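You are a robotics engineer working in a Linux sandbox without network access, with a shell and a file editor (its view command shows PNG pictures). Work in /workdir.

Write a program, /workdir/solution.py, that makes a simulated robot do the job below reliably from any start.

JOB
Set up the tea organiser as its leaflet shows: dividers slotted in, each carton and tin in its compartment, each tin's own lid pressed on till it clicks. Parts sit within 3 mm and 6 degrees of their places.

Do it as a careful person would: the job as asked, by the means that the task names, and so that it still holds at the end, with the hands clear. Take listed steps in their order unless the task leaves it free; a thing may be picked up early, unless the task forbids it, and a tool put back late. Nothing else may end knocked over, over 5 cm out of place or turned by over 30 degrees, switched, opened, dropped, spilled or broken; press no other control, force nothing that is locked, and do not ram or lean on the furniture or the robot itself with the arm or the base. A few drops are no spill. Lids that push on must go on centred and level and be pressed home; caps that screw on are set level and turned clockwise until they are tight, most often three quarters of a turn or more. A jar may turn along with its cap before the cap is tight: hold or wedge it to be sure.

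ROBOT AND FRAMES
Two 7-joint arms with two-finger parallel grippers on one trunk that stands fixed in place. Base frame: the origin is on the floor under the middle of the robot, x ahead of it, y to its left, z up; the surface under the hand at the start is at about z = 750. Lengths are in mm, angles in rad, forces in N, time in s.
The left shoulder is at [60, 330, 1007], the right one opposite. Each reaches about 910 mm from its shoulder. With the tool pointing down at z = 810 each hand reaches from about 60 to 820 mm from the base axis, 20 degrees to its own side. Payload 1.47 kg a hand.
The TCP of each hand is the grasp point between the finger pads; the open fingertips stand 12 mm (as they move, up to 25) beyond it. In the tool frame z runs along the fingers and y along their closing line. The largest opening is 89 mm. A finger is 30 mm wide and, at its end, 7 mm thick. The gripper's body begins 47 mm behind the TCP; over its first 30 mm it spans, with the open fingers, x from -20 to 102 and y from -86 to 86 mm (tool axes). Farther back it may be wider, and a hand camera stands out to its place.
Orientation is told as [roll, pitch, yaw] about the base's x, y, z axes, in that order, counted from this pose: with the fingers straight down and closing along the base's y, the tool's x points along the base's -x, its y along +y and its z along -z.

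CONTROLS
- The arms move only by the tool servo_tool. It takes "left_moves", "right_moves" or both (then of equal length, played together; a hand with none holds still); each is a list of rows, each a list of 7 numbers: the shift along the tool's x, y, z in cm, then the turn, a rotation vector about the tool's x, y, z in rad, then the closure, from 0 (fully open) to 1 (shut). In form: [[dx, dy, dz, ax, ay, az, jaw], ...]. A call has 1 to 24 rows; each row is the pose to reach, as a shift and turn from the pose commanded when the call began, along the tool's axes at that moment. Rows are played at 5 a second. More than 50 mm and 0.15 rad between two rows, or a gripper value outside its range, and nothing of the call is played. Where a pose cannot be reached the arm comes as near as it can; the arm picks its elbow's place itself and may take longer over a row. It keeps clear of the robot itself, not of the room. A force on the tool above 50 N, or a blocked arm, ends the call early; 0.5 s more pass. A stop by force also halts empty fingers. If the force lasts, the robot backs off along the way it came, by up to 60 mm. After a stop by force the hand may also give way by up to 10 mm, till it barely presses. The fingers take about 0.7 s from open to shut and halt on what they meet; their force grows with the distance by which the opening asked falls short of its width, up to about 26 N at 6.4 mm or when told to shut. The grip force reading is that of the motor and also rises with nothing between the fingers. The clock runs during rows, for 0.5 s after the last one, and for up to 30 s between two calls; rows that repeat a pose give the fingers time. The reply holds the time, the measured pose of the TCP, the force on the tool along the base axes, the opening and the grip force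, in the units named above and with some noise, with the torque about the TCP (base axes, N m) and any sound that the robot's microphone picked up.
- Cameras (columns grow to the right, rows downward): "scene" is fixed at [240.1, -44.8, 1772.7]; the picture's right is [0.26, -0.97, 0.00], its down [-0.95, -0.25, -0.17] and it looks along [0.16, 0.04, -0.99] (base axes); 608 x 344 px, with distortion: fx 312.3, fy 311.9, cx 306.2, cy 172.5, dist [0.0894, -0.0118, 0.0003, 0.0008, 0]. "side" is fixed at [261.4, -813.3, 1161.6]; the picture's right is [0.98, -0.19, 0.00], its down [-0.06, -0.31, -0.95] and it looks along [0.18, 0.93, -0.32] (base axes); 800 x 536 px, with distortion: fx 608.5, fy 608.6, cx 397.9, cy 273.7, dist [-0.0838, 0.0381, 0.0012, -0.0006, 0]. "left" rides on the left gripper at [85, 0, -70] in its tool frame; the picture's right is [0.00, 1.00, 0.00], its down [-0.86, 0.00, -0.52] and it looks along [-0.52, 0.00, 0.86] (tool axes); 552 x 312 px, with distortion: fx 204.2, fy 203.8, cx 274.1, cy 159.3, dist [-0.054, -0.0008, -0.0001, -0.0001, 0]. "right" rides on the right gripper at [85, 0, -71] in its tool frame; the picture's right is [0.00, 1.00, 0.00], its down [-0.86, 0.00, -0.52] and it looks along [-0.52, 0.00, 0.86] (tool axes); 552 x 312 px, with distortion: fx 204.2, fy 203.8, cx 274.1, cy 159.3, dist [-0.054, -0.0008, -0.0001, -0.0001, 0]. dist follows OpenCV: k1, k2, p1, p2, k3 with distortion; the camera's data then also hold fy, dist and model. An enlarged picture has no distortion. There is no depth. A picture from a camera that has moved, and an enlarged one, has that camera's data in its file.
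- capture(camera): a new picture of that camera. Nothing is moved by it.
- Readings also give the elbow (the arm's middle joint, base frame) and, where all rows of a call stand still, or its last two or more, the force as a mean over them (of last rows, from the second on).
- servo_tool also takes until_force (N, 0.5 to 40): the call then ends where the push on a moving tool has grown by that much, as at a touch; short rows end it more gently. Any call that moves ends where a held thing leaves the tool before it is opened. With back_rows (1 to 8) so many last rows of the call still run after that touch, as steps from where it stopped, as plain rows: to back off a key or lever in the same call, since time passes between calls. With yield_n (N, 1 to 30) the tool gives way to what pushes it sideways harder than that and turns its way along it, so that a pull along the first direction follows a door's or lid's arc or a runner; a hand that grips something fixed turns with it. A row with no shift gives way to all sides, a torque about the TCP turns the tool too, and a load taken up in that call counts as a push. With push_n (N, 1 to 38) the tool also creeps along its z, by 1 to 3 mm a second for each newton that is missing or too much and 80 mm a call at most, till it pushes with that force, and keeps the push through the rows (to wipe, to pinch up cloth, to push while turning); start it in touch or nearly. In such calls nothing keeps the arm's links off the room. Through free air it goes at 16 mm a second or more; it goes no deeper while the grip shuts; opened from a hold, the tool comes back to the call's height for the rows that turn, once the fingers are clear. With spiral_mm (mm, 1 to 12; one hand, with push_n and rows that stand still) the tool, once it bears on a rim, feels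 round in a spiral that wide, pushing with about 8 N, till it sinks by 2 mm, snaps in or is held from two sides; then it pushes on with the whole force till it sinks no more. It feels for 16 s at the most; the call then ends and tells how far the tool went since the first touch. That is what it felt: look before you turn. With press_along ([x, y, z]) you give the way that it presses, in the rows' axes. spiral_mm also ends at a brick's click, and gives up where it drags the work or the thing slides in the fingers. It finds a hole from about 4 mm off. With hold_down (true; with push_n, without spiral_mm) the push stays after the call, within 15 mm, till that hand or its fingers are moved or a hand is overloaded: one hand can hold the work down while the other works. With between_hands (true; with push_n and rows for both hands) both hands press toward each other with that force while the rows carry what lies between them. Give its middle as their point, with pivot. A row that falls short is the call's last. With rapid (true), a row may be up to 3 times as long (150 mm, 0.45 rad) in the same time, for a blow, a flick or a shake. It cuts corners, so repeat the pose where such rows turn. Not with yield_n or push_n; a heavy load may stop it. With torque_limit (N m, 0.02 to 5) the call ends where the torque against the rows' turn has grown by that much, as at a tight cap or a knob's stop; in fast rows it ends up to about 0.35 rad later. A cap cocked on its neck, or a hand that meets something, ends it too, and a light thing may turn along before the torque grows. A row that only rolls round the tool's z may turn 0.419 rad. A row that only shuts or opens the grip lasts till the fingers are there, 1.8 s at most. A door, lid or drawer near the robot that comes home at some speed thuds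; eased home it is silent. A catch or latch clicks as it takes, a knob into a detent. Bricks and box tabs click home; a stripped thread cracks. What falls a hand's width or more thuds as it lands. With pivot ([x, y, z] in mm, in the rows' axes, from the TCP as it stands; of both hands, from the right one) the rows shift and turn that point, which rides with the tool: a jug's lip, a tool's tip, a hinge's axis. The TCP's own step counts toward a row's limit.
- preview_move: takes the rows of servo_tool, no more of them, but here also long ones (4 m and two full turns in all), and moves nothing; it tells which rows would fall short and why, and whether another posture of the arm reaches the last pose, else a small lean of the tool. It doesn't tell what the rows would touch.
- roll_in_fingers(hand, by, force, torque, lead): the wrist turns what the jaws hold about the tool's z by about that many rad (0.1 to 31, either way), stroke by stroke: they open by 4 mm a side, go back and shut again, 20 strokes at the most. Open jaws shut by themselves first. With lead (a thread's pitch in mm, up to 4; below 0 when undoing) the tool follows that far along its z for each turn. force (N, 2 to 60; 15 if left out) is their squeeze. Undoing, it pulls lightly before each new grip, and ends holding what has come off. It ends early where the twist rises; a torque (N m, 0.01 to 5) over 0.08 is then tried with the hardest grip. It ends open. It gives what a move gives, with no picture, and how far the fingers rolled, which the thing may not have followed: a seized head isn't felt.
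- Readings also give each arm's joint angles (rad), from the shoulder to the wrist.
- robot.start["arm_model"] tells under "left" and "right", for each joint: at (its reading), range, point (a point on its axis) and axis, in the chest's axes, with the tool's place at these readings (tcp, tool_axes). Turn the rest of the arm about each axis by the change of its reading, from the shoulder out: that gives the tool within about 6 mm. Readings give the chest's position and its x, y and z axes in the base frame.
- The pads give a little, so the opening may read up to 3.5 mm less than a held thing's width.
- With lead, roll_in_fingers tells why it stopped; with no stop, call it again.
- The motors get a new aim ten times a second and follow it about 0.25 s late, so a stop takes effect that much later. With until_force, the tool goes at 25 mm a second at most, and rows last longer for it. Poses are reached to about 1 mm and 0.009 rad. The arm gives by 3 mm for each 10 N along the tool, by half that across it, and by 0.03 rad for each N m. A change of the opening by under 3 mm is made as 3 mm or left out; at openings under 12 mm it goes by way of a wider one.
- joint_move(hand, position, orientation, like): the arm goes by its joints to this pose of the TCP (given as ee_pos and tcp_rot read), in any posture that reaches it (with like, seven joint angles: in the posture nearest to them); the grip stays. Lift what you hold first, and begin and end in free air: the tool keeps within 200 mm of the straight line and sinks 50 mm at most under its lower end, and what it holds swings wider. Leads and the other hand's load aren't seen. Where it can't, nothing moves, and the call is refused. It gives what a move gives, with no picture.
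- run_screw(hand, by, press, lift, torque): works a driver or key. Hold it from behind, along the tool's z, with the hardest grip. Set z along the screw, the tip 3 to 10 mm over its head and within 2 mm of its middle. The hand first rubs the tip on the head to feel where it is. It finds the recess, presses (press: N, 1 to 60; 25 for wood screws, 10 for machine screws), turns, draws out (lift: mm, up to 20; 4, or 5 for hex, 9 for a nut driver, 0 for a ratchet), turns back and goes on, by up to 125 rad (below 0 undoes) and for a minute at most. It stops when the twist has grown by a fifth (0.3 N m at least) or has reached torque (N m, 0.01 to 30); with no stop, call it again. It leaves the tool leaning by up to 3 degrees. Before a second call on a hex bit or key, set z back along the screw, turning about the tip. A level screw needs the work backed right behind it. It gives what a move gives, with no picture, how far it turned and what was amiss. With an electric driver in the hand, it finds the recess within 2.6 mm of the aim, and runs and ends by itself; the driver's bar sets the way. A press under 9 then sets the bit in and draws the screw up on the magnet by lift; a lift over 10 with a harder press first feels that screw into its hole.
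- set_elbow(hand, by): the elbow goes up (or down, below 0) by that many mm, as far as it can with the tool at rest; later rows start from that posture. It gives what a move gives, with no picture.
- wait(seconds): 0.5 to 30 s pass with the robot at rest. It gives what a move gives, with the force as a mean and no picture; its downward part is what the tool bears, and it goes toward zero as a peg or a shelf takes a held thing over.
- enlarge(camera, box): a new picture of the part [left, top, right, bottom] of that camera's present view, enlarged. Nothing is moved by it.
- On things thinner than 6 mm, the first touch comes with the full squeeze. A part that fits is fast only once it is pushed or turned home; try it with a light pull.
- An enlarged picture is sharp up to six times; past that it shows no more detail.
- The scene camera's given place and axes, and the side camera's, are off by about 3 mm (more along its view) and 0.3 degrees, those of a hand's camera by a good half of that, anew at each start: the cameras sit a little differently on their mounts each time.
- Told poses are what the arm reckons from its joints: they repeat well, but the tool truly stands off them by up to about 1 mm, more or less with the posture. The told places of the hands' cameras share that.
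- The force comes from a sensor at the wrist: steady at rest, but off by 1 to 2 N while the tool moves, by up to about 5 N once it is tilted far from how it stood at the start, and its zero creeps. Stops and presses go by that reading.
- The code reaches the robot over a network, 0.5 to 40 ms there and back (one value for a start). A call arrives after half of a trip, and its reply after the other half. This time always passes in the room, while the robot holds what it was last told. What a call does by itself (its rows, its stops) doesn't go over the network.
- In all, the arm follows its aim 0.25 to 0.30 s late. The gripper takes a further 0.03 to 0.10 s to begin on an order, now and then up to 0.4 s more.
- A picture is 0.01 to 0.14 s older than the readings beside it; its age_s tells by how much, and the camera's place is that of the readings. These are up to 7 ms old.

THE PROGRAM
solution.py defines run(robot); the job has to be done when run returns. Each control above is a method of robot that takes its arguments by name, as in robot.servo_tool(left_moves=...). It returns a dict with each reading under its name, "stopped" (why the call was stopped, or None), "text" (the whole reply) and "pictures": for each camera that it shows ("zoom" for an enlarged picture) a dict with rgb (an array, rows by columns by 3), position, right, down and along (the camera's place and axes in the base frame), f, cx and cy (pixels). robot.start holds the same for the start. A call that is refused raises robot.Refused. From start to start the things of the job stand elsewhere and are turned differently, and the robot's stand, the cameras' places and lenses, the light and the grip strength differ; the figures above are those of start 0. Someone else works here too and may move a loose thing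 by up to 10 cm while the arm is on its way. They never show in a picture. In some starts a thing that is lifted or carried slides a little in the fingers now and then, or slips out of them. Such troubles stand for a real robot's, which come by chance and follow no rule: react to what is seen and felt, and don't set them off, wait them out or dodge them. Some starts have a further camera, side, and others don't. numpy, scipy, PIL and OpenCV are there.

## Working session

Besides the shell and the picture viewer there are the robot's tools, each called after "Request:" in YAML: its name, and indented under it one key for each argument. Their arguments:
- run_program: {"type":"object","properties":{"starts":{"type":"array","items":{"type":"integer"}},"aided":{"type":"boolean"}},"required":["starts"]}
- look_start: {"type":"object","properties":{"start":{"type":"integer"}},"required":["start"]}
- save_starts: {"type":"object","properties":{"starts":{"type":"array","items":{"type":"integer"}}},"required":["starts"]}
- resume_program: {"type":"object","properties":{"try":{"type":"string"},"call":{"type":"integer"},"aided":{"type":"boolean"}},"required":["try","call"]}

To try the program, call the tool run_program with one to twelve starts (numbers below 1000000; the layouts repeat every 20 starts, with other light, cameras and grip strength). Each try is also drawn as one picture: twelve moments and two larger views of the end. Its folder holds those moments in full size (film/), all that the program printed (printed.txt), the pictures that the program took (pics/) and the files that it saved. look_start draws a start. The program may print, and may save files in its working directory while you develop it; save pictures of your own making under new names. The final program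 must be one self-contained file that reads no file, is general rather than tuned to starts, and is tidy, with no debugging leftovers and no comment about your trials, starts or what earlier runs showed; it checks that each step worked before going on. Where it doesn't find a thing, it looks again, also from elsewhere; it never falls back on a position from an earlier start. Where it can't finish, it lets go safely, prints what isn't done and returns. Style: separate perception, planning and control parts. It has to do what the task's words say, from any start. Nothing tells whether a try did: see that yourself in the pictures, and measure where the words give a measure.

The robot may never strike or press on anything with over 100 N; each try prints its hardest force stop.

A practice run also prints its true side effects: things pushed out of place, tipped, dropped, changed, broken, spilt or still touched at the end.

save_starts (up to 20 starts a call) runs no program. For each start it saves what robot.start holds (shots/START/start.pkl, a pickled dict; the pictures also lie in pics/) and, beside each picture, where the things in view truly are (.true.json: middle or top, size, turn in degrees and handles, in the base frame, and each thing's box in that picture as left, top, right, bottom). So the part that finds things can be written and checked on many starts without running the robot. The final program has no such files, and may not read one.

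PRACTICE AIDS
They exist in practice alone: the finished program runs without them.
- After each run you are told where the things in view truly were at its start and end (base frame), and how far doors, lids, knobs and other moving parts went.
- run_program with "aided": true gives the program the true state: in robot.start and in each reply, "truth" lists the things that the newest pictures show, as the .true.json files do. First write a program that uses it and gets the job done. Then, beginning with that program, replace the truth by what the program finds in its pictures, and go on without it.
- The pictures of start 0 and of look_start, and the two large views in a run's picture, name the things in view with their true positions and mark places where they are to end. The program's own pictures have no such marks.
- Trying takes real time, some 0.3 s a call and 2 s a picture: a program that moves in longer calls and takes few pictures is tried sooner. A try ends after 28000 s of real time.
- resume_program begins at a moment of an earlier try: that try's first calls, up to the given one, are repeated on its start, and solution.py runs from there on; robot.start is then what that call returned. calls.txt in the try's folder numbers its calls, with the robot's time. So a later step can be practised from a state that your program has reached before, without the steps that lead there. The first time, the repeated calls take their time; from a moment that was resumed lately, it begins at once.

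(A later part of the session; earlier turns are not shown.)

```bash
cd /workdir && cat src/d_planning.py
```

```text
from c_perception import *
# ======================================================================================
# Planning
# ======================================================================================

TRANSIT = TABLE + 133.0       # a height above everything on the table
HIGH = TRANSIT + 66.0         # the height of an empty hand's TCP when it travels by the joints
GRIP_DEPTH = {'divider': 18.0, 'carton': 24.0, 'tin': 16.5, 'lid': 8.6}
APPROACH_GAP, RELEASE_GAP = 5.0, 2.3      # between each finger and the part
MAX_TILT = 0.88               # of the tool, where it works near the table
MEETING = np.array([450.0, 0.0, 1030.0])  # where one hand passes a part to the other


class Arm:
    """What an arm can reach with its elbow up and its tool pointing about down."""
    SPIN_LIMIT = 2.75

    def __init__(self, side):
        self.side, self.shoulder = side, np.array([60.0, 330.0 * side, 1007.0])
        self.rest = np.array([340.0, 470.0 * side, 1060.0])

    def bearing(self, point):
        return np.arctan2(*(point - self.shoulder)[1::-1])

    def spin(self, pose):
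        """The angle of the last joint."""
        return wrap(self.side * (pose.yaw - self.bearing(pose.p)) - np.pi)

    def pose_at(self, point, spin):
        point = np.array(point, float)
        spin = np.clip(spin, -self.SPIN_LIMIT, self.SPIN_LIMIT)
        return tool_pose(*point, self.bearing(point) + self.side * (spin + np.pi))

    def nearest_pose(self, point, yaw):
        return self.pose_at(point, self.spin(tool_pose(*point, yaw)))

    def lookout(self, point, spin):
        """A pose from which the camera looks down at the point on a slant, as far as the arm reaches."""
        offset = (self.pose_at(point, spin) @ (50, 0, 0) - self.shoulder)[:2]
        offset = unit(offset) * np.clip(np.linalg.norm(offset), 260, 640)
        return self.pose_at((*(self.shoulder[:2] + offset), HIGH + 20), spin)

    def wrist(self, pose):
        """The wrist's place, counted from the shoulder."""
        return pose @ (0, 0, -247.0) - 76.0 * turn(UP * self.bearing(pose.p))[:, 0] - self.shoulder

    def stretch(self, pose):
        return np.linalg.norm(self.wrist(pose))

    def reaches(self, pose, height):
        """Whether the tool can come down to the pose from the height."""
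        return abs(self.spin(pose)) < self.SPIN_LIMIT and all(
            140 < self.stretch(end) < 628 for end in (pose, pose.at_height(height)))

    def posture(self, pose):
        """Joint angles for about that pose.  The elbow stands a little outward: with the upper arm
        upright the shoulder is singular, and passing there would wind its first joint to the end."""
        upper, fore, outward = 298.0, 351.0, 0.4
        stretch = np.clip(self.stretch(pose), fore - upper + 1, upper + fore - 1)
        forward = (np.arccos(unit(self.wrist(pose))[2]) - 0.17
                   - np.arccos((upper ** 2 + stretch ** 2 - fore ** 2) / (2 * upper * stretch)))
        heading, swing = -self.side * self.bearing(pose.p), np.arctan2(outward, forward)
        shoulder = heading - swing, np.hypot(outward, forward), swing
        if shoulder[0] < -2.6:
            shoulder = heading, forward, 0.0
        return [float(angle) for angle in (*shoulder, 1.9, -0.3, 1.2, self.spin(pose))]

    def route(self, start, goal, least_height):
        """Poses from over the start to over the goal, each at least at its least_height(pose).
        The wrist turns the way that it can."""
        ends = [np.r_[pose.p, self.spin(pose), tool_pose(*pose.p, pose.yaw).twist_to(pose)]
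                for pose in (start, goal)]
        change = ends[1] - ends[0]
        count = int(max(np.linalg.norm(change[:2]) / 13, np.linalg.norm(change[3:]) / 0.075)) + 2
        poses = [self.pose_at(state[:3], state[3]).nudged(state[4:]) for state in np.linspace(*ends, count)]
        poses[0], poses[-1] = start, goal
        heights = np.array([least_height(pose) for pose in poses])
        heights[[0, -1]] = np.maximum(heights[[0, -1]], (start.p[2], goal.p[2]))
        apart = abs(np.arange(count)[:, None] - np.arange(count))
        heights = (heights - 24.0 * np.maximum(apart - 1, 0)).max(axis=1)
        return [pose.at_height(height) for pose, height in zip(poses, heights)]


def carrying_height(scene, bulk):
    """A function that tells how high the tool must be in a pose for its bulk to pass over everything."""
    tall = scene.clutter[scene.clutter[:, 2] > TABLE + 35] * (1, 1, 0) + UP * (TRANSIT - 20)
    parts, clutter = Relief(scene.obstacles(), 15.0), Relief(tall, 25.0)

    def least_height(pose):
        points = pose @ bulk
        under = np.maximum(parts.at(points), clutter.at(points)).clip(min=TABLE + RIM)
        return pose.p[2] + (under + 20 - points[:, 2]).max()

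    return least_height


def clearance(tool, opening, obstacles):
    """The least distance between the hand and the obstacles as it comes along its axis to the pose."""
    low, high = hand_boxes(opening).transpose(1, 0, 2)
    low[:, 2] = -np.inf
    local = tool.inverse() @ obstacles
    near = local[((local > low.min(axis=0) - 15) & (local < high.max(axis=0) + 15)).all(axis=1)][:, None]
    gaps = np.maximum(low - near, near - high)
    distances = np.linalg.norm(np.maximum(gaps, 0), axis=2) + np.minimum(gaps.max(axis=2), 0)
    return distances.min(initial=15.0)


def ground_clearance(tool, opening):
    corners = np.array([list(product(*box.T)) for box in hand_boxes(opening)])
    return (tool @ corners)[..., 2].min() - TABLE


@dataclass
class Plan:
    arm: Arm
    grip: Pose                # the tool in the part's frame
    width: float              # of the part between the fingers
    gap: float                # between each finger and the part, as the hand comes at it
    seat: Pose = None         # where the part is to go, in its home's frame

    @property
    def opening(self):
        return self.width + 2 * self.gap


def gap_for(room):
    """The gap that lets the fingers pass midway between the part and what stands next to it."""
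    return np.clip((RELEASE_GAP + room) / 2, RELEASE_GAP, APPROACH_GAP)


def failures_near(tool, failed):
    """How many of the tool poses that have failed are like this one."""
    return sum(abs(tool.twist_to(pose) * [1, 1, 1, 40, 40, 40]).max() < 12 for pose in failed)


# ---- Moving an upright part to its place -------------------------------------------------

def grip_on(part, yaw, lean):
    """The tool's pose in the part's frame.  A divider is held with one end under the camera.
    Leaning fingers take a lid near their lower corners, which alone reach down its low wall."""
    length, width, height = part.shape.size
    along = {'divider': length / 2 - 87.5, 'lid': 8.0 * np.sign(lean)}.get(part.kind, 0.0)
    depth = GRIP_DEPTH[part.kind] - 15.7 * abs(np.sin(lean)) * (part.kind == 'lid')
    tips = tool_pose(0, 0, height - depth, yaw).nudged([along, 0, 0, 0, lean, 0])
    return tips.backed(fingertip(width))


def plan_move(scene, part, arms, failed):
    """The arm and grip that take the part to its place with the most room; None if there is none."""
    width = part.shape.size[1]
    count = round(2 * np.pi / (part.shape.symmetry or np.pi / 24))
    yaws = np.arange(count) * 2 * np.pi / count
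    turns = [0] if part.kind == 'tin' or part.closed else range(count)
    around_pick, around_place = scene.obstacles(part), scene.obstacles(part, part.home)
    best_merit, best, best_room = -np.inf, None, 0.0
    for lean in (0.0, 0.12, -0.12, 0.22, -0.22, 0.32, -0.32):
        grips = [grip_on(part, yaw, lean) for yaw in yaws]
        height = TRANSIT + grips[0].p[2]
        picks = [part.pose @ grip for grip in grips]
        drops = [part.home.pose @ part.place @ grip for grip in grips]
        pick_room = [clearance(pose, width + 2 * RELEASE_GAP, around_pick) for pose in picks]
        drop_room = [clearance(pose, width + 2 * RELEASE_GAP, around_place) for pose in drops]
        for arm in arms:
            drop_spins = {j: arm.spin(pose) for j, pose in enumerate(drops) if arm.reaches(pose, height)}
            for i in (i for i, pose in enumerate(picks) if pick_room[i] > 0 and arm.reaches(pose, height)):
                effort = 8 * abs(lean) + 0.003 * arm.stretch(picks[i]) + 3 * failures_near(picks[i], failed)
                for k in (k for k in turns if (i + k) % count in drop_spins):
                    j = (i + k) % count
                    room = min(pick_room[i], drop_room[j])
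                    merit = (min(room, 4.0) + 0.2 * min(pick_room[i], 12.0) + 0.3 * min(drop_room[j], 6.0)
                             - effort - 0.1 * abs(drop_spins[j] - arm.spin(picks[i])))
                    if merit > best_merit:
                        seat = part.place @ Pose.level(0, 0, 0, yaws[k])
                        best_merit, best_room = merit, room
                        best = Plan(arm, grips[i], width, gap_for(pick_room[i]), seat)
        if best_room > 0.5:
            break
    return best


# ---- Standing up a part that has fallen --------------------------------------------------

def any_grips(shape, direction, spread):
    """All grips that come within the spread (rad) of the direction, in the part's frame.
    Each is told as its firmness, the tool's pose and the width between the fingers."""
    skin = shape.skin(2.0)[0] - shape.middle
    closings = np.eye(3) if shape.symmetry else [UP, *circle(1, 0, 24)[:12]]
    for closing, angle in product(closings, np.arange(24) * np.pi / 12):
        approach = turn(closing * angle) @ (UP if closing[2] < 0.5 else np.eye(3)[1])
        across, width = np.cross(closing, approach), 2 * (skin @ closing).max()
        if width > 80 or approach @ direction < np.cos(spread):
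            continue
        face = skin[skin @ closing > width / 2 - 0.15] @ np.column_stack([across, approach])
        for offset, depth, side in product((0, -20, 20, -40, 40), (31, 22, 15, 8.5, 5.5, 2.7), (1, -1)):
            under = face[abs(face[:, 0] - offset) < 11]
            if len(under) > 3 and depth > min(np.ptp(under[:, 1]), 5):
                tip = under[:, 1].min() + depth
                lever = np.linalg.norm(under[under[:, 1] < tip].mean(axis=0))
                tips = Pose(shape.middle + offset * across + tip * approach,
                            np.column_stack([side * across, side * closing, approach]))
                yield np.log(min(depth, 15)) * 2 - lever / 20, tips.backed(fingertip(width)), width


def stands_up(grip, width):
    """Whether a hand with that grip can stand the part upright on the table."""
    return -grip.R[2, 2] > np.cos(MAX_TILT) and ground_clearance(grip.shifted(UP * TABLE), width) > 0.5


def plan_rescue(scene, part, arms, failed):
    """A grip on a part however it lies, best one that can stand it up; None if there is none."""
    options = []
    for firmness, grip, width in any_grips(part.shape, -part.pose.R[2], MAX_TILT):
        tool = part.pose @ grip
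        lays_down = part.kind == 'carton' and grip.R[2, 2] < 0.75
        gain = (9 - 2 * grip.tilt) * stands_up(grip, width) + 6 * lays_down - 3 * (width > 60)
        options.append((firmness + gain - 3 * tool.tilt - 3 * failures_near(tool, failed), grip, width))
    obstacles, own = scene.obstacles(part), part.pose @ part.shape.points
    best_merit, best = -np.inf, None
    for merit, grip, width in sorted(options, key=lambda option: -option[0]):
        if merit + 4.0 < best_merit:
            break
        tool, opening = part.pose @ grip, width + 2 * RELEASE_GAP
        able = [arm for arm in arms if arm.reaches(tool, HIGH)]
        if able and ground_clearance(tool, width) > 0.5 and clearance(tool, opening + 6, own) > 0.5:
            room = clearance(tool, opening, obstacles)
            if room > -0.5 and merit + min(room, 4.0) > best_merit:
                arm = min(able, key=lambda arm: abs(arm.stretch(tool) - 420) + 40 * abs(arm.spin(tool)))
                best_merit, best = merit + min(room, 4.0), Plan(arm, grip, width, gap_for(room))
    return best


def plan_handover(shape, giver, taker):
    """How the taker (an arm) gets a grip from above on what the giver's plan holds: the taker's plan,
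    and the poses in which the part could be offered.  The tools lean toward each other."""
    bulk = giver.grip @ np.vstack([hand_points(giver.width), hand_points(giver.width + 2 * APPROACH_GAP)])
    options = []
    for firmness, grip, width in any_grips(shape, -UP, 0.1):
        if stands_up(grip, width):
            plan = Plan(taker, grip, width, 2 * APPROACH_GAP)
            cameras_together = grip.R[:, 0] @ giver.grip.R[:, 0]
            room = min(clearance(grip, plan.opening, bulk), 8.0)
            options.append((firmness + room + 0.3 * cameras_together, plan))
    plan = max(options, key=lambda option: option[0])[1]
    giving, taking = giver.grip.R[:, 2], plan.grip.R[:, 2]
    in_part = axes_from(taking - giving, taking + giving + 0.01 * giver.grip.R[:, 0])
    opposed = giving @ taking < -0.8
    poses = []
    for roll in np.arange(-5.9, 6) * np.pi / 6 if opposed else (0.0, -0.4, 0.4):
        axes = turn([0, roll, 0]) @ axes_from(np.array([0, giver.arm.side, 0]), -UP) @ in_part.T
        poses.append(Pose(MEETING - axes @ shape.middle, axes))
    if opposed:
        poses.sort(key=lambda pose: -(pose @ giver.grip).R[2, 0] - (pose @ plan.grip).R[2, 0])
    return plan, poses


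def stance(shape, plan):
    """How the plan's grip can put a part on the table: upright if it can, else lying as low as it can."""
    if stands_up(plan.grip, plan.width):
        return Pose(UP * TABLE)
    _, closing, approach = plan.grip.R.T
    sides = circle(1, 0, 4 if shape.symmetry else 24)
    ups = [up for up in (-UP, *sides) if -approach @ up > np.cos(MAX_TILT)]
    up = min(ups or [-approach], key=lambda up: np.ptp(shape.points @ up) + approach @ up)
    axes = axes_from(UP, np.eye(3)[1]) @ axes_from(up, closing).T
    return Pose(UP * (TABLE - (shape.points @ up).min()) - (axes @ shape.middle) * (1, 1, 0), axes)


def plan_set_down(scene, part, plan, start):
    """The tool's pose that puts the held part on a free spot of the table near the start, or None.
    A carton that has to lie is laid so that a slanted grip can get at its top."""
    rest, obstacles = stance(part.shape, plan), scene.obstacles()
    grips = [rest @ plan.grip]
    if part.kind == 'carton' and abs(rest.R[2, 2]) < 0.5:
        slanted = [rest @ grip_on(part, k * np.pi / 2, np.pi / 4) for k in range(4)]
        grips.append(min(slanted, key=lambda tool: tool.R[2, 2]))
    spots = grid(*(np.arange(low, high, 12.0) for low, high in WORK_AREA.T), [0.0]).reshape(-1, 3)
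    spots = spots[abs(np.linalg.norm((spots - plan.arm.shoulder)[:, :2], axis=1) - 440) < 170]
    outline = rest @ part.shape.skin(12.0)[0]
    options = []
    for margin in (30.0, 15.0):
        relief = Relief(obstacles, margin)
        for turned in (Pose.level(0, 0, 0, k * np.pi / 6) for k in range(12)):
            prints = spots[:, None] + turned @ outline
            free = (relief.at(prints) <= TABLE).all(axis=1)
            free[free] = (scene.table.distance(prints[free]) < -margin).all(axis=1)
            effort = 40 * abs(wrap((turned @ grips[0]).yaw - start.yaw)) - 8 * margin
            options += [(effort + np.linalg.norm((spot - start.p)[:2]), turned.shifted(spot))
                        for spot in spots[free]]
    for _, place in sorted(options, key=lambda option: option[0]):
        tools = [place @ grip for grip in grips]
        if all(plan.arm.reaches(tool, HIGH) for tool in tools) and all(
                clearance(tool, plan.width + 2 * APPROACH_GAP, obstacles) > 10 for tool in tools):
            return tools[0]
    return None
```

```bash
cd /workdir && cat src/e_control.py
```

```text
from d_planning import *
# ======================================================================================
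# Control
# ======================================================================================

ROWS_PER_SECOND, MAX_ROWS = 5, 24
ROW_UNITS = np.array([0.1, 0.1, 0.1, 1, 1, 1])            # rows tell shifts in cm
EMPTY_PACE, LOADED_PACE = (210.0, 0.7), (75.0, 0.45)      # mm/s and rad/s


class Setback(Exception):
    """A move did not work as planned."""


class Hand:
    """One arm with its gripper and camera."""

    def __init__(self, robot, name):
        self.robot, self.name = robot, name
        self.arm = Arm(1 if name == 'left' else -1)
        self.clicked = False                       # whether a click was heard since it last took a part
        self.read(robot.start)
        self.aim = self.pose                       # the commanded pose, which the rows count from
        self.opening = FULL_OPENING
        self.part, self.load = None, None          # the part that it took, and its pose in the tool frame
        self.least_width = 0.0                     # any less between the fingers, and the part is gone
        self.parked = False
        self.correction = np.zeros(6)
        self.table_tone = None
        self.start_view = View(robot.start['pictures'][name])
        self.mount = self.pose.inverse() @ self.start_view.told

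    # ---- Sensing ------------------------------------------------------------------------

    def read(self, reply):
        def value(key):
            return np.array(reply[f'{self.name}_{key}'], float)

        axes = Rotation.from_euler('xyz', value('tcp_rot')).as_matrix() @ POINTING_DOWN
        self.pose, self.width = Pose(value('ee_pos'), axes), float(value('grip_width'))
        self.clicked |= 'snap' in reply.get('text', '')

    @property
    def holding(self):
        return self.part is not None and self.width > self.least_width

    def check_load(self):
        if self.part and not self.holding:
            raise Setback('it slipped out of the fingers')

    def near(self, pose):
        return np.abs(pose.twist_to(self.pose) * [1, 1, 1, 100, 100, 100]).max() < 2.0

    def bulk(self):
        """Points all through the hand and over what it holds, in the tool frame."""
        points = hand_points(self.width)
        return np.vstack([points, self.load @ self.part.shape.points]) if self.part else points

    def look(self, points=None, at_load=False):
        """A picture from the hand's camera; with points, enlarged around them."""
        if points is None:
            picture = self.robot.capture(camera=self.name)['pictures'][self.name]
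        else:
            box = frame_around(self.start_view, self.start_view.project(points, self.pose @ self.mount))
            picture = self.robot.enlarge(camera=self.name, box=box)['pictures']['zoom']
        boxes = hand_boxes(self.width, camera=False, fingers=not (at_load and self.part.kind == 'divider'))
        blockers = [Solid.box(*box).placed(self.pose, 1.0) for box in boxes]
        if self.part and not at_load:
            blockers += [solid.placed(self.pose @ self.load, 0.7) for solid in self.part.shape.solids]
        return View(picture, self.pose @ self.mount, self.correction, blockers, self.table_tone)

    # ---- Moving through free air --------------------------------------------------------

    def follow(self, poses, speed=None, **options):
        """Goes straight from pose to pose, as far as it reaches.  Returns whether a force stopped it."""
        pace = LOADED_PACE if self.part else EMPTY_PACE
        waypoints, last = [], self.aim
        for pose in poses:
            twist = last.twist_to(pose)
            seconds = max(np.linalg.norm(twist[:3]) / (speed or pace[0]), np.linalg.norm(twist[3:]) / pace[1])
            count = int(seconds * ROWS_PER_SECOND) + 1
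            waypoints += [last.nudged(twist * k / count) for k in range(1, count + 1)]
            last = pose
        closure = float(np.clip(1 - self.opening / FULL_OPENING, 0, 1))
        self.parked = False
        while waypoints:
            batch, waypoints = waypoints[:MAX_ROWS], waypoints[MAX_ROWS:]
            rows = [[*map(float, self.aim.twist_to(pose) * ROW_UNITS), closure] for pose in batch]
            try:
                reply = self.robot.servo_tool(**{f'{self.name}_moves': rows}, **options)
            except self.robot.Refused as refusal:
                raise Setback(f'the {self.name} arm refused a move') from refusal
            self.read(reply)
            short = reply['stopped'] or 'out of reach' in reply['text']
            self.aim = self.pose if short else batch[-1]
            if 'left the tool' in (reply['stopped'] or ''):
                self.least_width = np.inf
            self.check_load()
            if short:
                return bool(reply['stopped'])
        return False

    def move(self, *poses):
        if self.follow([*poses, poses[-1]]):
            raise Setback(f'the {self.name} arm met something')

    def rise(self, height):
        if self.aim.p[2] < height - 1:
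            self.move(self.aim.at_height(height))

    def swing_to(self, pose):
        """Goes to the pose by the joints.  Returns whether there was a way."""
        angles = Rotation.from_matrix(pose.R @ POINTING_DOWN).as_euler('xyz')
        try:
            self.read(self.robot.joint_move(hand=self.name, position=pose.p.tolist(),
                                            orientation=angles.tolist(), like=self.arm.posture(pose)))
        except self.robot.Refused:
            return False
        self.aim, self.parked = pose if self.near(pose) else self.pose, False
        self.check_load()
        return True

    def safe_height(self, pose):
        """The height from which the hand may go by the joints, when it is turned like the pose."""
        return HIGH + max(0.0, -(self.bulk() @ pose.R[2]).min() - 26)

    def travel(self, goal):
        """Goes over everything on the table to the pose, or to a safe height above it."""
        self.rise(self.safe_height(self.aim))
        goal = goal.at_height(max(goal.p[2], self.safe_height(goal)))
        if not self.swing_to(goal):
            self.move(*self.arm.route(self.aim, goal, self.safe_height))

    def carry(self, goal, scene):
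        """Takes the load to above the pose, no higher than what stands under its way calls for."""
        route = self.arm.route(self.aim, goal, carrying_height(scene, self.bulk()))
        self.move(route[0], *route)
        if not self.near(route[-1]):
            self.travel(route[-1])
            self.move(route[-1])

    def park(self):
        if not self.parked:
            self.travel(self.arm.pose_at(self.arm.rest, self.arm.spin(self.aim)))
        self.parked = True

    def steer(self, misfit, tolerance, lever=60.0):
        """Corrects the pose till misfit(), a twist, leaves all within lever of the TCP within tolerance.
        The arm ignores small steps, so each correction backs off first in what is to change."""
        tries = np.zeros(2)
        while True:
            error = misfit()
            off = np.array([abs(error[:3] * (1, 1, 0.3)).max(), lever * abs(error[3:] * (0.2, 0.2, 1)).max()])
            needed = off >= tolerance * (1 + tries / 12)
            if not needed.any():
                return
            if tries.max() >= 10:
                raise Setback(f'the {self.name} hand does not come to its aim')
            gains = needed * np.where(off > 1.0, 1.0, np.maximum(1 / (tries + 1.5), 0.35))
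            tries += needed
            goal = self.aim.nudged(error * np.repeat(gains, 3))
            self.move(goal.nudged(np.array([0, 0, -5.0 * needed[0], 0, 0, 0.04 * needed[1]])), goal)

    # ---- Moving into touch --------------------------------------------------------------

    def lower(self, height, speed=None, force=4.0):
        """Goes straight down to the height, or till it touches.  Returns whether it touched."""
        return self.follow([self.aim.at_height(height)], speed, until_force=force)

    def sink(self, height):
        """Goes slowly down to about the height, past light touches that give way."""
        before = np.inf
        while height + 2.0 < self.pose.p[2] < before - 0.7:
            before = self.pose.p[2]
            self.lower(height - 2.0, 7)

    def push(self, force):
        """Presses down with the force and lets up again.  Under load the arm springs away from its
        shoulder, which would drag the work along, so it aims toward the shoulder by as much."""
        outward = turn(UP * self.arm.bearing(self.aim.p))[:, 0]
        self.follow([self.aim.shifted(-30 * (UP + 0.3 * outward))], 12, until_force=force)

    # ---- Gripping -----------------------------------------------------------------------

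    def set_opening(self, opening):
        self.opening = float(np.clip(opening, 0, FULL_OPENING))
        self.follow([self.aim] * 2)

    def grasp(self, part, pose, plan):
        """Comes along the tool's axis at the part, which is at the pose, and closes on it."""
        goal, start = pose @ plan.grip, self.aim
        self.steer(lambda: self.pose.twist_to(goal) * (1, 1, 0, 1, 1, 1), 0.6)
        left = self.pose.twist_to(goal)[2]
        if self.follow([self.aim.backed(-left)], until_force=4.0):
            short = self.pose.twist_to(goal)[2] > 3.0
            self.move(start if short else self.aim.backed(0.8))
            if short:
                raise Setback('the fingers met something on their way')
        load = self.pose.inverse() @ pose
        self.set_opening(0)
        if not -3.5 < self.width - plan.width < 2.5 or self.width < 1.0:
            self.set_opening(plan.opening)
            self.move(start)
            raise Setback('the fingers did not close on it')
        self.part, self.load, self.least_width, self.clicked = part, load, self.width / 2, False

    def release(self, width, gap=RELEASE_GAP):
        """Opens the fingers by the gap beyond the width.  Returns where the part then should be."""
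        pose = self.pose @ self.load
        self.part, self.load = None, None
        self.set_opening(max(width + 2 * gap, 14))
        return pose
```

```bash
cd /workdir && cat src/f_job.py
```

```text
from e_control import *
# ======================================================================================
# The job
# ======================================================================================

MOVES_PER_PART = 24
HOVER = {'divider': RIM - FLOOR + 3.0, 'carton': RIM - FLOOR + 10.0, 'tin': RIM - FLOOR + 10.0,
         'lid': TRANSIT - TABLE - FLOOR - LID_SEAT}       # how high over its seat a part is lined up


def around(part, margin):
    return part.pose @ part.shape.corners(margin)


class Job:
    def __init__(self, robot):
        self.robot, self.scene = robot, Scene()
        self.hands = [Hand(robot, 'right'), Hand(robot, 'left')]
        self.arms = [hand.arm for hand in self.hands]
        self.plan = None          # by which the part in hand was taken
        self.failed = []          # the tool poses of grips that did not work
        self.moves = dict.fromkeys(self.scene.parts, 0)

    def hand_of(self, arm):
        return self.hands[self.arms.index(arm)]

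    def other(self, hand):
        return self.hands[1 - self.hands.index(hand)]

    def loaded_hand(self):
        return next((hand for hand in self.hands if hand.part), None)

    def hand_for(self, arm):
        """The hand of that arm, once the other one is out of its way."""
        hand = self.hand_of(arm)
        self.other(hand).park()
        return hand

    def hand_near(self, point):
        """The hand that holds a part, else the one that is best placed to look at the point."""
        def effort(hand):
            return np.linalg.norm(point - hand.arm.shoulder) + 150 * hand.parked - 1000 * bool(hand.part)

        return self.hand_for(min(self.hands, key=effort).arm)

    # ---- The first look at the table ----------------------------------------------------

    def overview(self):
        """Views of the whole table, by camera: from the scene's, and from two places for each hand."""
        for hand in self.hands:
            hand.park()
        whole = View(self.robot.start['pictures']['scene'])
        box = frame_around(whole, whole.project(grid((210, 760), (-360, 330), [TABLE + 30]).reshape(-1, 3)))
        views = {None: [View(self.robot.enlarge(camera='scene', box=box)['pictures']['zoom'])]}
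        for hand in self.hands:
            side, views[hand] = hand.arm.side, []
            self.hand_for(hand.arm)
            for x, y, yaw in ((470, 270, -np.pi / 2), (275, 110, 0.0)):
                hand.travel(tool_pose(x, y * side, 1060, yaw * side))
                views[hand].append(hand.look())
        for hand, taken in views.items():
            for view in taken:
                view.table_tone = view.measure_table_tone()
            if hand:
                hand.table_tone = taken[-1].table_tone
        return views

    def calibrate(self, hand):
        """Looks at the organiser from its four sides, which corrects the camera's mounting."""
        organiser = self.scene.organiser
        self.hand_for(hand.arm)
        yaws = organiser.pose.yaw + np.arange(4) * np.pi / 2
        poses = [hand.arm.nearest_pose(tool_pose(*organiser.pose.p[:2], TABLE + 175, yaw) @ (40, 0, 0), yaw)
                 for yaw in yaws]
        views = []
        for pose in sorted(poses, key=hand.arm.spin, reverse=hand.arm.spin(hand.aim) > 0):
            hand.travel(pose)
            hand.move(pose)
            views.append(hand.look(around(organiser, 4)))
        correction, fit = calibrate(organiser.shape, organiser.pose, views, ())
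        if fit.support < 0.8:
            raise Setback('the organiser is not where it was seen')
        hand.correction, organiser.pose = correction, fit.pose.levelled(TABLE)
        return views

    def hunt(self, part, views):
        """Searches the views for a part, and adds views from all over the table till it shows."""
        lookouts = [(arm, np.array([x, y * arm.side, TABLE]))
                    for x, y in ((640, 150), (380, 260)) for arm in self.arms]
        while not self.scene.find(part, views):
            if not lookouts:
                raise Setback(f'the {part.name} was not found')
            arm, point = lookouts.pop(0)
            views += self.look_around(self.hand_for(arm), point)

    def survey(self):
        """Finds all parts and whatever else stands on the table."""
        scene = self.scene
        for part in scene.parts:
            part.pose = None
        taken = self.overview()
        views = sum(taken.values(), [])
        scene.find_table(views)
        self.hunt(scene.organiser, views)
        close_views = []
        for hand in self.hands[::-1]:
            close_views += self.calibrate(hand)
            for view in taken[hand]:
                view.camera = view.told.nudged(hand.correction)
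        align(taken[None][0], scene.organiser)
        standing = scene.of_kind('stand', 'lid', 'tin', 'carton')
        for part in sorted(standing, key=lambda part: part.colour == 'white'):     # much else is white too
            self.hunt(part, views)
        scene.find_dividers(views)
        if not scene.find_front(views + close_views):
            raise Setback('the name plate was not found')
        scene.map_clutter(views)

    # ---- Keeping track of the parts -----------------------------------------------------

    @staticmethod
    def look_around(hand, point, half_width=150):
        """Views of the table around the point, from three sides."""
        frame = point * (1, 1, 0) + grid(*[(-half_width, half_width)] * 2, [TABLE + 30]).reshape(-1, 3)
        if not hand.part:
            hand.rise(HIGH)
            hand.set_opening(FULL_OPENING)
        views = []
        for spin in np.array([2.1, 0.0, -2.1]) * np.sign(hand.arm.spin(hand.aim) or 1):
            hand.travel(hand.arm.lookout(point, spin))
            views.append(hand.look(frame))
        return views

    def look_for(self, part):
        """Finds a part that has been moved or has fallen: near its last place, else on the whole table."""
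        scene, point = self.scene, part.pose @ part.shape.middle
        views, area = self.look_around(self.hand_near(point), point), point[:2] + [[-130], [130]]
        if not scene.refind(part, views, area):
            if not scene.refind(part, views + sum(self.overview().values(), []), WORK_AREA):
                raise Setback('it is nowhere to be seen')
            raise Setback('it is far from where it was')
        part.doubted = False
        scene.recheck(scene.known(part, scene.organiser), views, area)

    def watch(self, hand, part):
        """Takes a close look at a part, which has to be about where it is expected."""
        expected, view = around(part, 0), hand.look(around(part, 10))
        if not self.scene.sight(part, [view]) or np.linalg.norm(around(part, 0) - expected, axis=1).max() > 6:
            part.doubted = True
            raise Setback('it is not where it was seen')
        return view

    def read_tin(self, hand, tin):
        """Looks at the tin's wall from one side after another till an end of its label shows."""
        views = []
        while not tin.label_read:
            views.append(self.watch(hand, tin))
            yaw, certain = read_label(tin.pose, views, self.scene.solids(tin))
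            tin.pose, tin.label_read = Pose.level(*tin.pose.p, yaw), certain or len(views) > 4
            if not tin.label_read:
                rays = [(view.camera.p - tin.pose.p)[:2] for view in views]
                sides = [hand.arm.nearest_pose(tin.pose.p, yaw + np.pi / 2 + end)
                         for end in (-LABEL_SPAN, LABEL_SPAN)]
                hand.travel(min(sides, key=lambda pose: max(pose.R[:2, 0] @ ray for ray in rays)))

    def inspect(self, parts):
        """Looks at the organiser from all round, and at those of the parts that others do not hide."""
        organiser = self.scene.organiser
        views = self.look_around(self.hand_near(organiser.pose.p), organiser.pose.p, 110)
        if not self.scene.sight(organiser, views):
            self.look_for(organiser)
        filled = any(part.kind == 'carton' for part in parts)
        for part in parts:
            hidden = {'divider': filled, 'tin': part.closed}.get(part.kind, False)
            if not hidden:
                part.doubted = not self.scene.sight(part, views)

    # ---- Taking an upright part to its place --------------------------------------------

    def take(self, hand, part, plan):
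        try:
            hand.grasp(part, part.pose, plan)
        except Setback:
            part.doubted = True
            self.failed.append(part.pose @ plan.grip)
            raise
        self.plan, part.pose, part.holder = plan, None, None

    def let_go(self, hand):
        """Opens the hand and lifts it clear.  Where its part has come to rest has yet to be seen."""
        part = hand.part
        part.pose, part.doubted = hand.release(self.plan.width), True
        hand.rise(hand.safe_height(hand.aim))

    @staticmethod
    def measure_load(hand):
        """Finds the held part in the fingers."""
        shape, held = hand.part.shape, hand.pose @ hand.load
        if shape.kind == 'divider':
            ends = grid((-100, -30), (-8, 8), (5, 9)), grid((60, 100), (-12, 12), (5, 9))
            frames = [hand.pose @ end.reshape(-1, 3) for end in ends]
        else:
            frames = [held @ shape.corners(8)]
        if shape.kind == 'carton':
            shape = squeezed(shape, hand.load.R[1], hand.width)
        fit = locate_held(shape, held, hand.pose, [hand.look(frame, at_load=True) for frame in frames])
        if fit.support > 0.5:
            hand.load = hand.pose.inverse() @ fit.pose

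    def seat_pose(self, hand):
        """The pose of the tool with its part in the seat."""
        return hand.part.home.pose @ self.plan.seat @ hand.load.inverse()

    def sighted_seat_pose(self, hand):
        """The same, after a new look at the part's home."""
        home = hand.part.home
        if not self.scene.sight(home, [hand.look(around(home, 5))]):
            self.look_for(home)
            raise Setback(f'the {home.name} is not where it was seen')
        return self.seat_pose(hand)

    def put(self, hand):
        """Carries the held part home, lines it up by eye and lowers it till it rests in its seat."""
        kind, above = hand.part.kind, UP * HOVER[hand.part.kind]
        hand.carry(self.seat_pose(hand).shifted(above), self.scene)
        self.measure_load(hand)
        goal = self.sighted_seat_pose(hand).shifted(above)
        if hand.pose.p[2] > goal.p[2] + 8:
            hand.steer(lambda: hand.pose.twist_to(goal.at_height(hand.pose.p[2])), 1.0)
            if hand.lower(goal.p[2]):
                raise Setback('it met something on the way down')
            self.measure_load(hand)
        hand.steer(lambda: hand.pose.twist_to(self.sighted_seat_pose(hand).shifted(above)),
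                   {'divider': 0.25, 'lid': 0.45}.get(kind, 0.7), hand.part.shape.size[0] / 2)
        seated = self.seat_pose(hand).p[2]
        if kind == 'divider':
            hand.sink(seated)
        elif not hand.lower(seated + 10, 10 if kind == 'lid' else None):
            hand.lower(seated - 8, 6, 3.0)
        if hand.pose.p[2] > seated + (2 if kind == 'divider' else 4):
            raise Setback('it does not go in')

    def press(self, hand, lid):
        """Presses on the lid's middle with shut fingers, harder each time, till it clicks.
        It is not touched beforehand, so that it clicks under a push that takes it all the way home."""
        top = lid.pose.p[2] + lid.shape.size[2] + fingertip(0)
        hand.rise(top + 12)
        hand.set_opening(0)
        hand.move(tool_pose(*lid.pose.p[:2], top + 12, hand.aim.yaw))
        hand.lower(top + 1.5, 10, 3.0)
        for force in (26, 33, 40):
            hand.push(force)
            if hand.clicked:
                self.scene.close(lid)
                return

    def bring_home(self, part, plan):
        hand = self.hand_for(plan.arm)
        hand.travel(part.pose @ plan.grip)
        if part.kind == 'tin' and not part.label_read:
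            return self.read_tin(hand, part)
        self.watch(hand, part)
        hand.set_opening(plan.opening)
        hand.lower((part.pose @ plan.grip).p[2] + GRIP_DEPTH[part.kind] + 10)
        self.watch(hand, part)
        self.take(hand, part, plan)
        try:
            self.put(hand)
        except Setback:
            if not hand.holding or (part.home.kind == 'tin' and not part.home.done):
                raise
            self.put(hand)
        hand.release(plan.width)
        part.pose, part.holder, part.doubted = part.home.pose @ plan.seat, part.home, True
        if part.kind == 'lid' and not part.closed:
            self.press(hand, part)
        hand.rise(HIGH)
        part.doubted = not self.scene.sight(part, [hand.look(around(part, 8))])

    # ---- Standing up a part that has fallen ---------------------------------------------

    def rescue(self, part):
        """Takes a part however it lies."""
        plan = plan_rescue(self.scene, part, self.arms, self.failed)
        part.doubted = True
        if plan is None:
            raise Setback('the fingers cannot get at it')
        hand, goal = self.hand_for(plan.arm), part.pose @ plan.grip
        start = goal.backed(45)
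        hand.travel(start)
        hand.set_opening(plan.opening)
        if hand.lower(start.p[2]):
            self.failed.append(goal)
            raise Setback('the hand met something on the way down')
        self.take(hand, part, plan)

    def hand_over(self, giver, taker):
        """Passes the held part to the other hand, which grips it from the part's top."""
        plan, offers = plan_handover(giver.part.shape, self.plan, taker.arm)
        giver.rise(giver.safe_height(giver.aim))
        taker.set_opening(plan.opening)
        for offer in offers:
            waiting = {giver: (offer @ self.plan.grip).backed(90), taker: (offer @ plan.grip).backed(90)}
            if all(hand.swing_to(pose) for hand, pose in waiting.items()):
                break
        else:
            raise Setback('the hands cannot meet')
        try:
            giver.move(offer @ self.plan.grip)
            taker.move((offer @ plan.grip).backed(40))
            taker.grasp(giver.part, giver.pose @ giver.load, plan)
            giver.release(self.plan.width, APPROACH_GAP)
            self.plan = plan
        finally:
            empty = taker if giver.part else giver
            empty.move(waiting[empty])

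    def set_down(self, hand):
        """Puts the held part on a free spot of the table, upright if the grip allows."""
        goal = plan_set_down(self.scene, hand.part, self.plan, hand.pose)
        if goal is None:
            raise Setback('there is no room to set it down')
        hand.carry(goal, self.scene)
        if not hand.lower(goal.p[2] + 12):
            hand.lower(goal.p[2] - 6, 8, 5.0)
        self.let_go(hand)

    def put_aside(self, hand):
        """Sets the held part down, by way of the other hand if only that can stand it up.
        A carton would not bear the squeeze of two hands: it is laid down for a better grip."""
        if hand.part.kind != 'carton' and not stands_up(self.plan.grip, self.plan.width):
            with suppress(Setback):
                self.hand_over(hand, self.other(hand))
            hand = self.hand_for(self.plan.arm)
            hand.travel(hand.arm.pose_at(MEETING, hand.arm.spin(hand.aim)))
        self.set_down(hand)

    # ---- The order of work --------------------------------------------------------------

    def next_move(self, part):
        """Does what the part needs next."""
        hand = self.loaded_hand()
        if hand and not hand.holding:
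            self.let_go(hand)
        elif hand:
            self.put_aside(hand)
        elif part.doubted:
            self.look_for(part)
        elif part.upright and (plan := plan_move(self.scene, part, self.arms, self.failed)):
            self.bring_home(part, plan)
        else:
            self.rescue(part)

    def finish(self, parts):
        """Works on the parts in their order till all are done."""
        trouble = 'it does not stay in its place'
        while not all(part.done for part in parts):
            part = next(part for part in parts if not part.done)
            self.moves[part] += 1
            if self.moves[part] > MOVES_PER_PART:
                raise Setback(f'{part.name}: {trouble}')
            try:
                self.next_move(part)
            except Setback as setback:
                trouble = setback

    def work(self):
        try:
            self.survey()
        except Setback:
            self.survey()
        parts = []
        for step in self.scene.steps:
            parts += step
            while not all(part.done for part in parts):
                self.finish(parts)
                self.inspect(parts)

    def stand_back(self):
        """Puts down whatever is still held, and takes the hands out of the way."""
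        for hand in sorted(self.hands, key=lambda hand: hand.part is None):
            with suppress(Setback):
                if hand.holding:
                    self.set_down(hand)
            with suppress(Setback):
                if hand.holding:
                    hand.lower(TABLE)
            with suppress(Setback):
                if hand.part:
                    self.let_go(hand)
                hand.park()


def run(robot):
    job = Job(robot)
    try:
        job.work()
    except Setback as setback:
        left = [part.name for step in job.scene.steps for part in step if not part.done]
        print(f'Stopped ({setback}). Not done: {", ".join(left) or "the last check"}.')
    job.stand_back()
```

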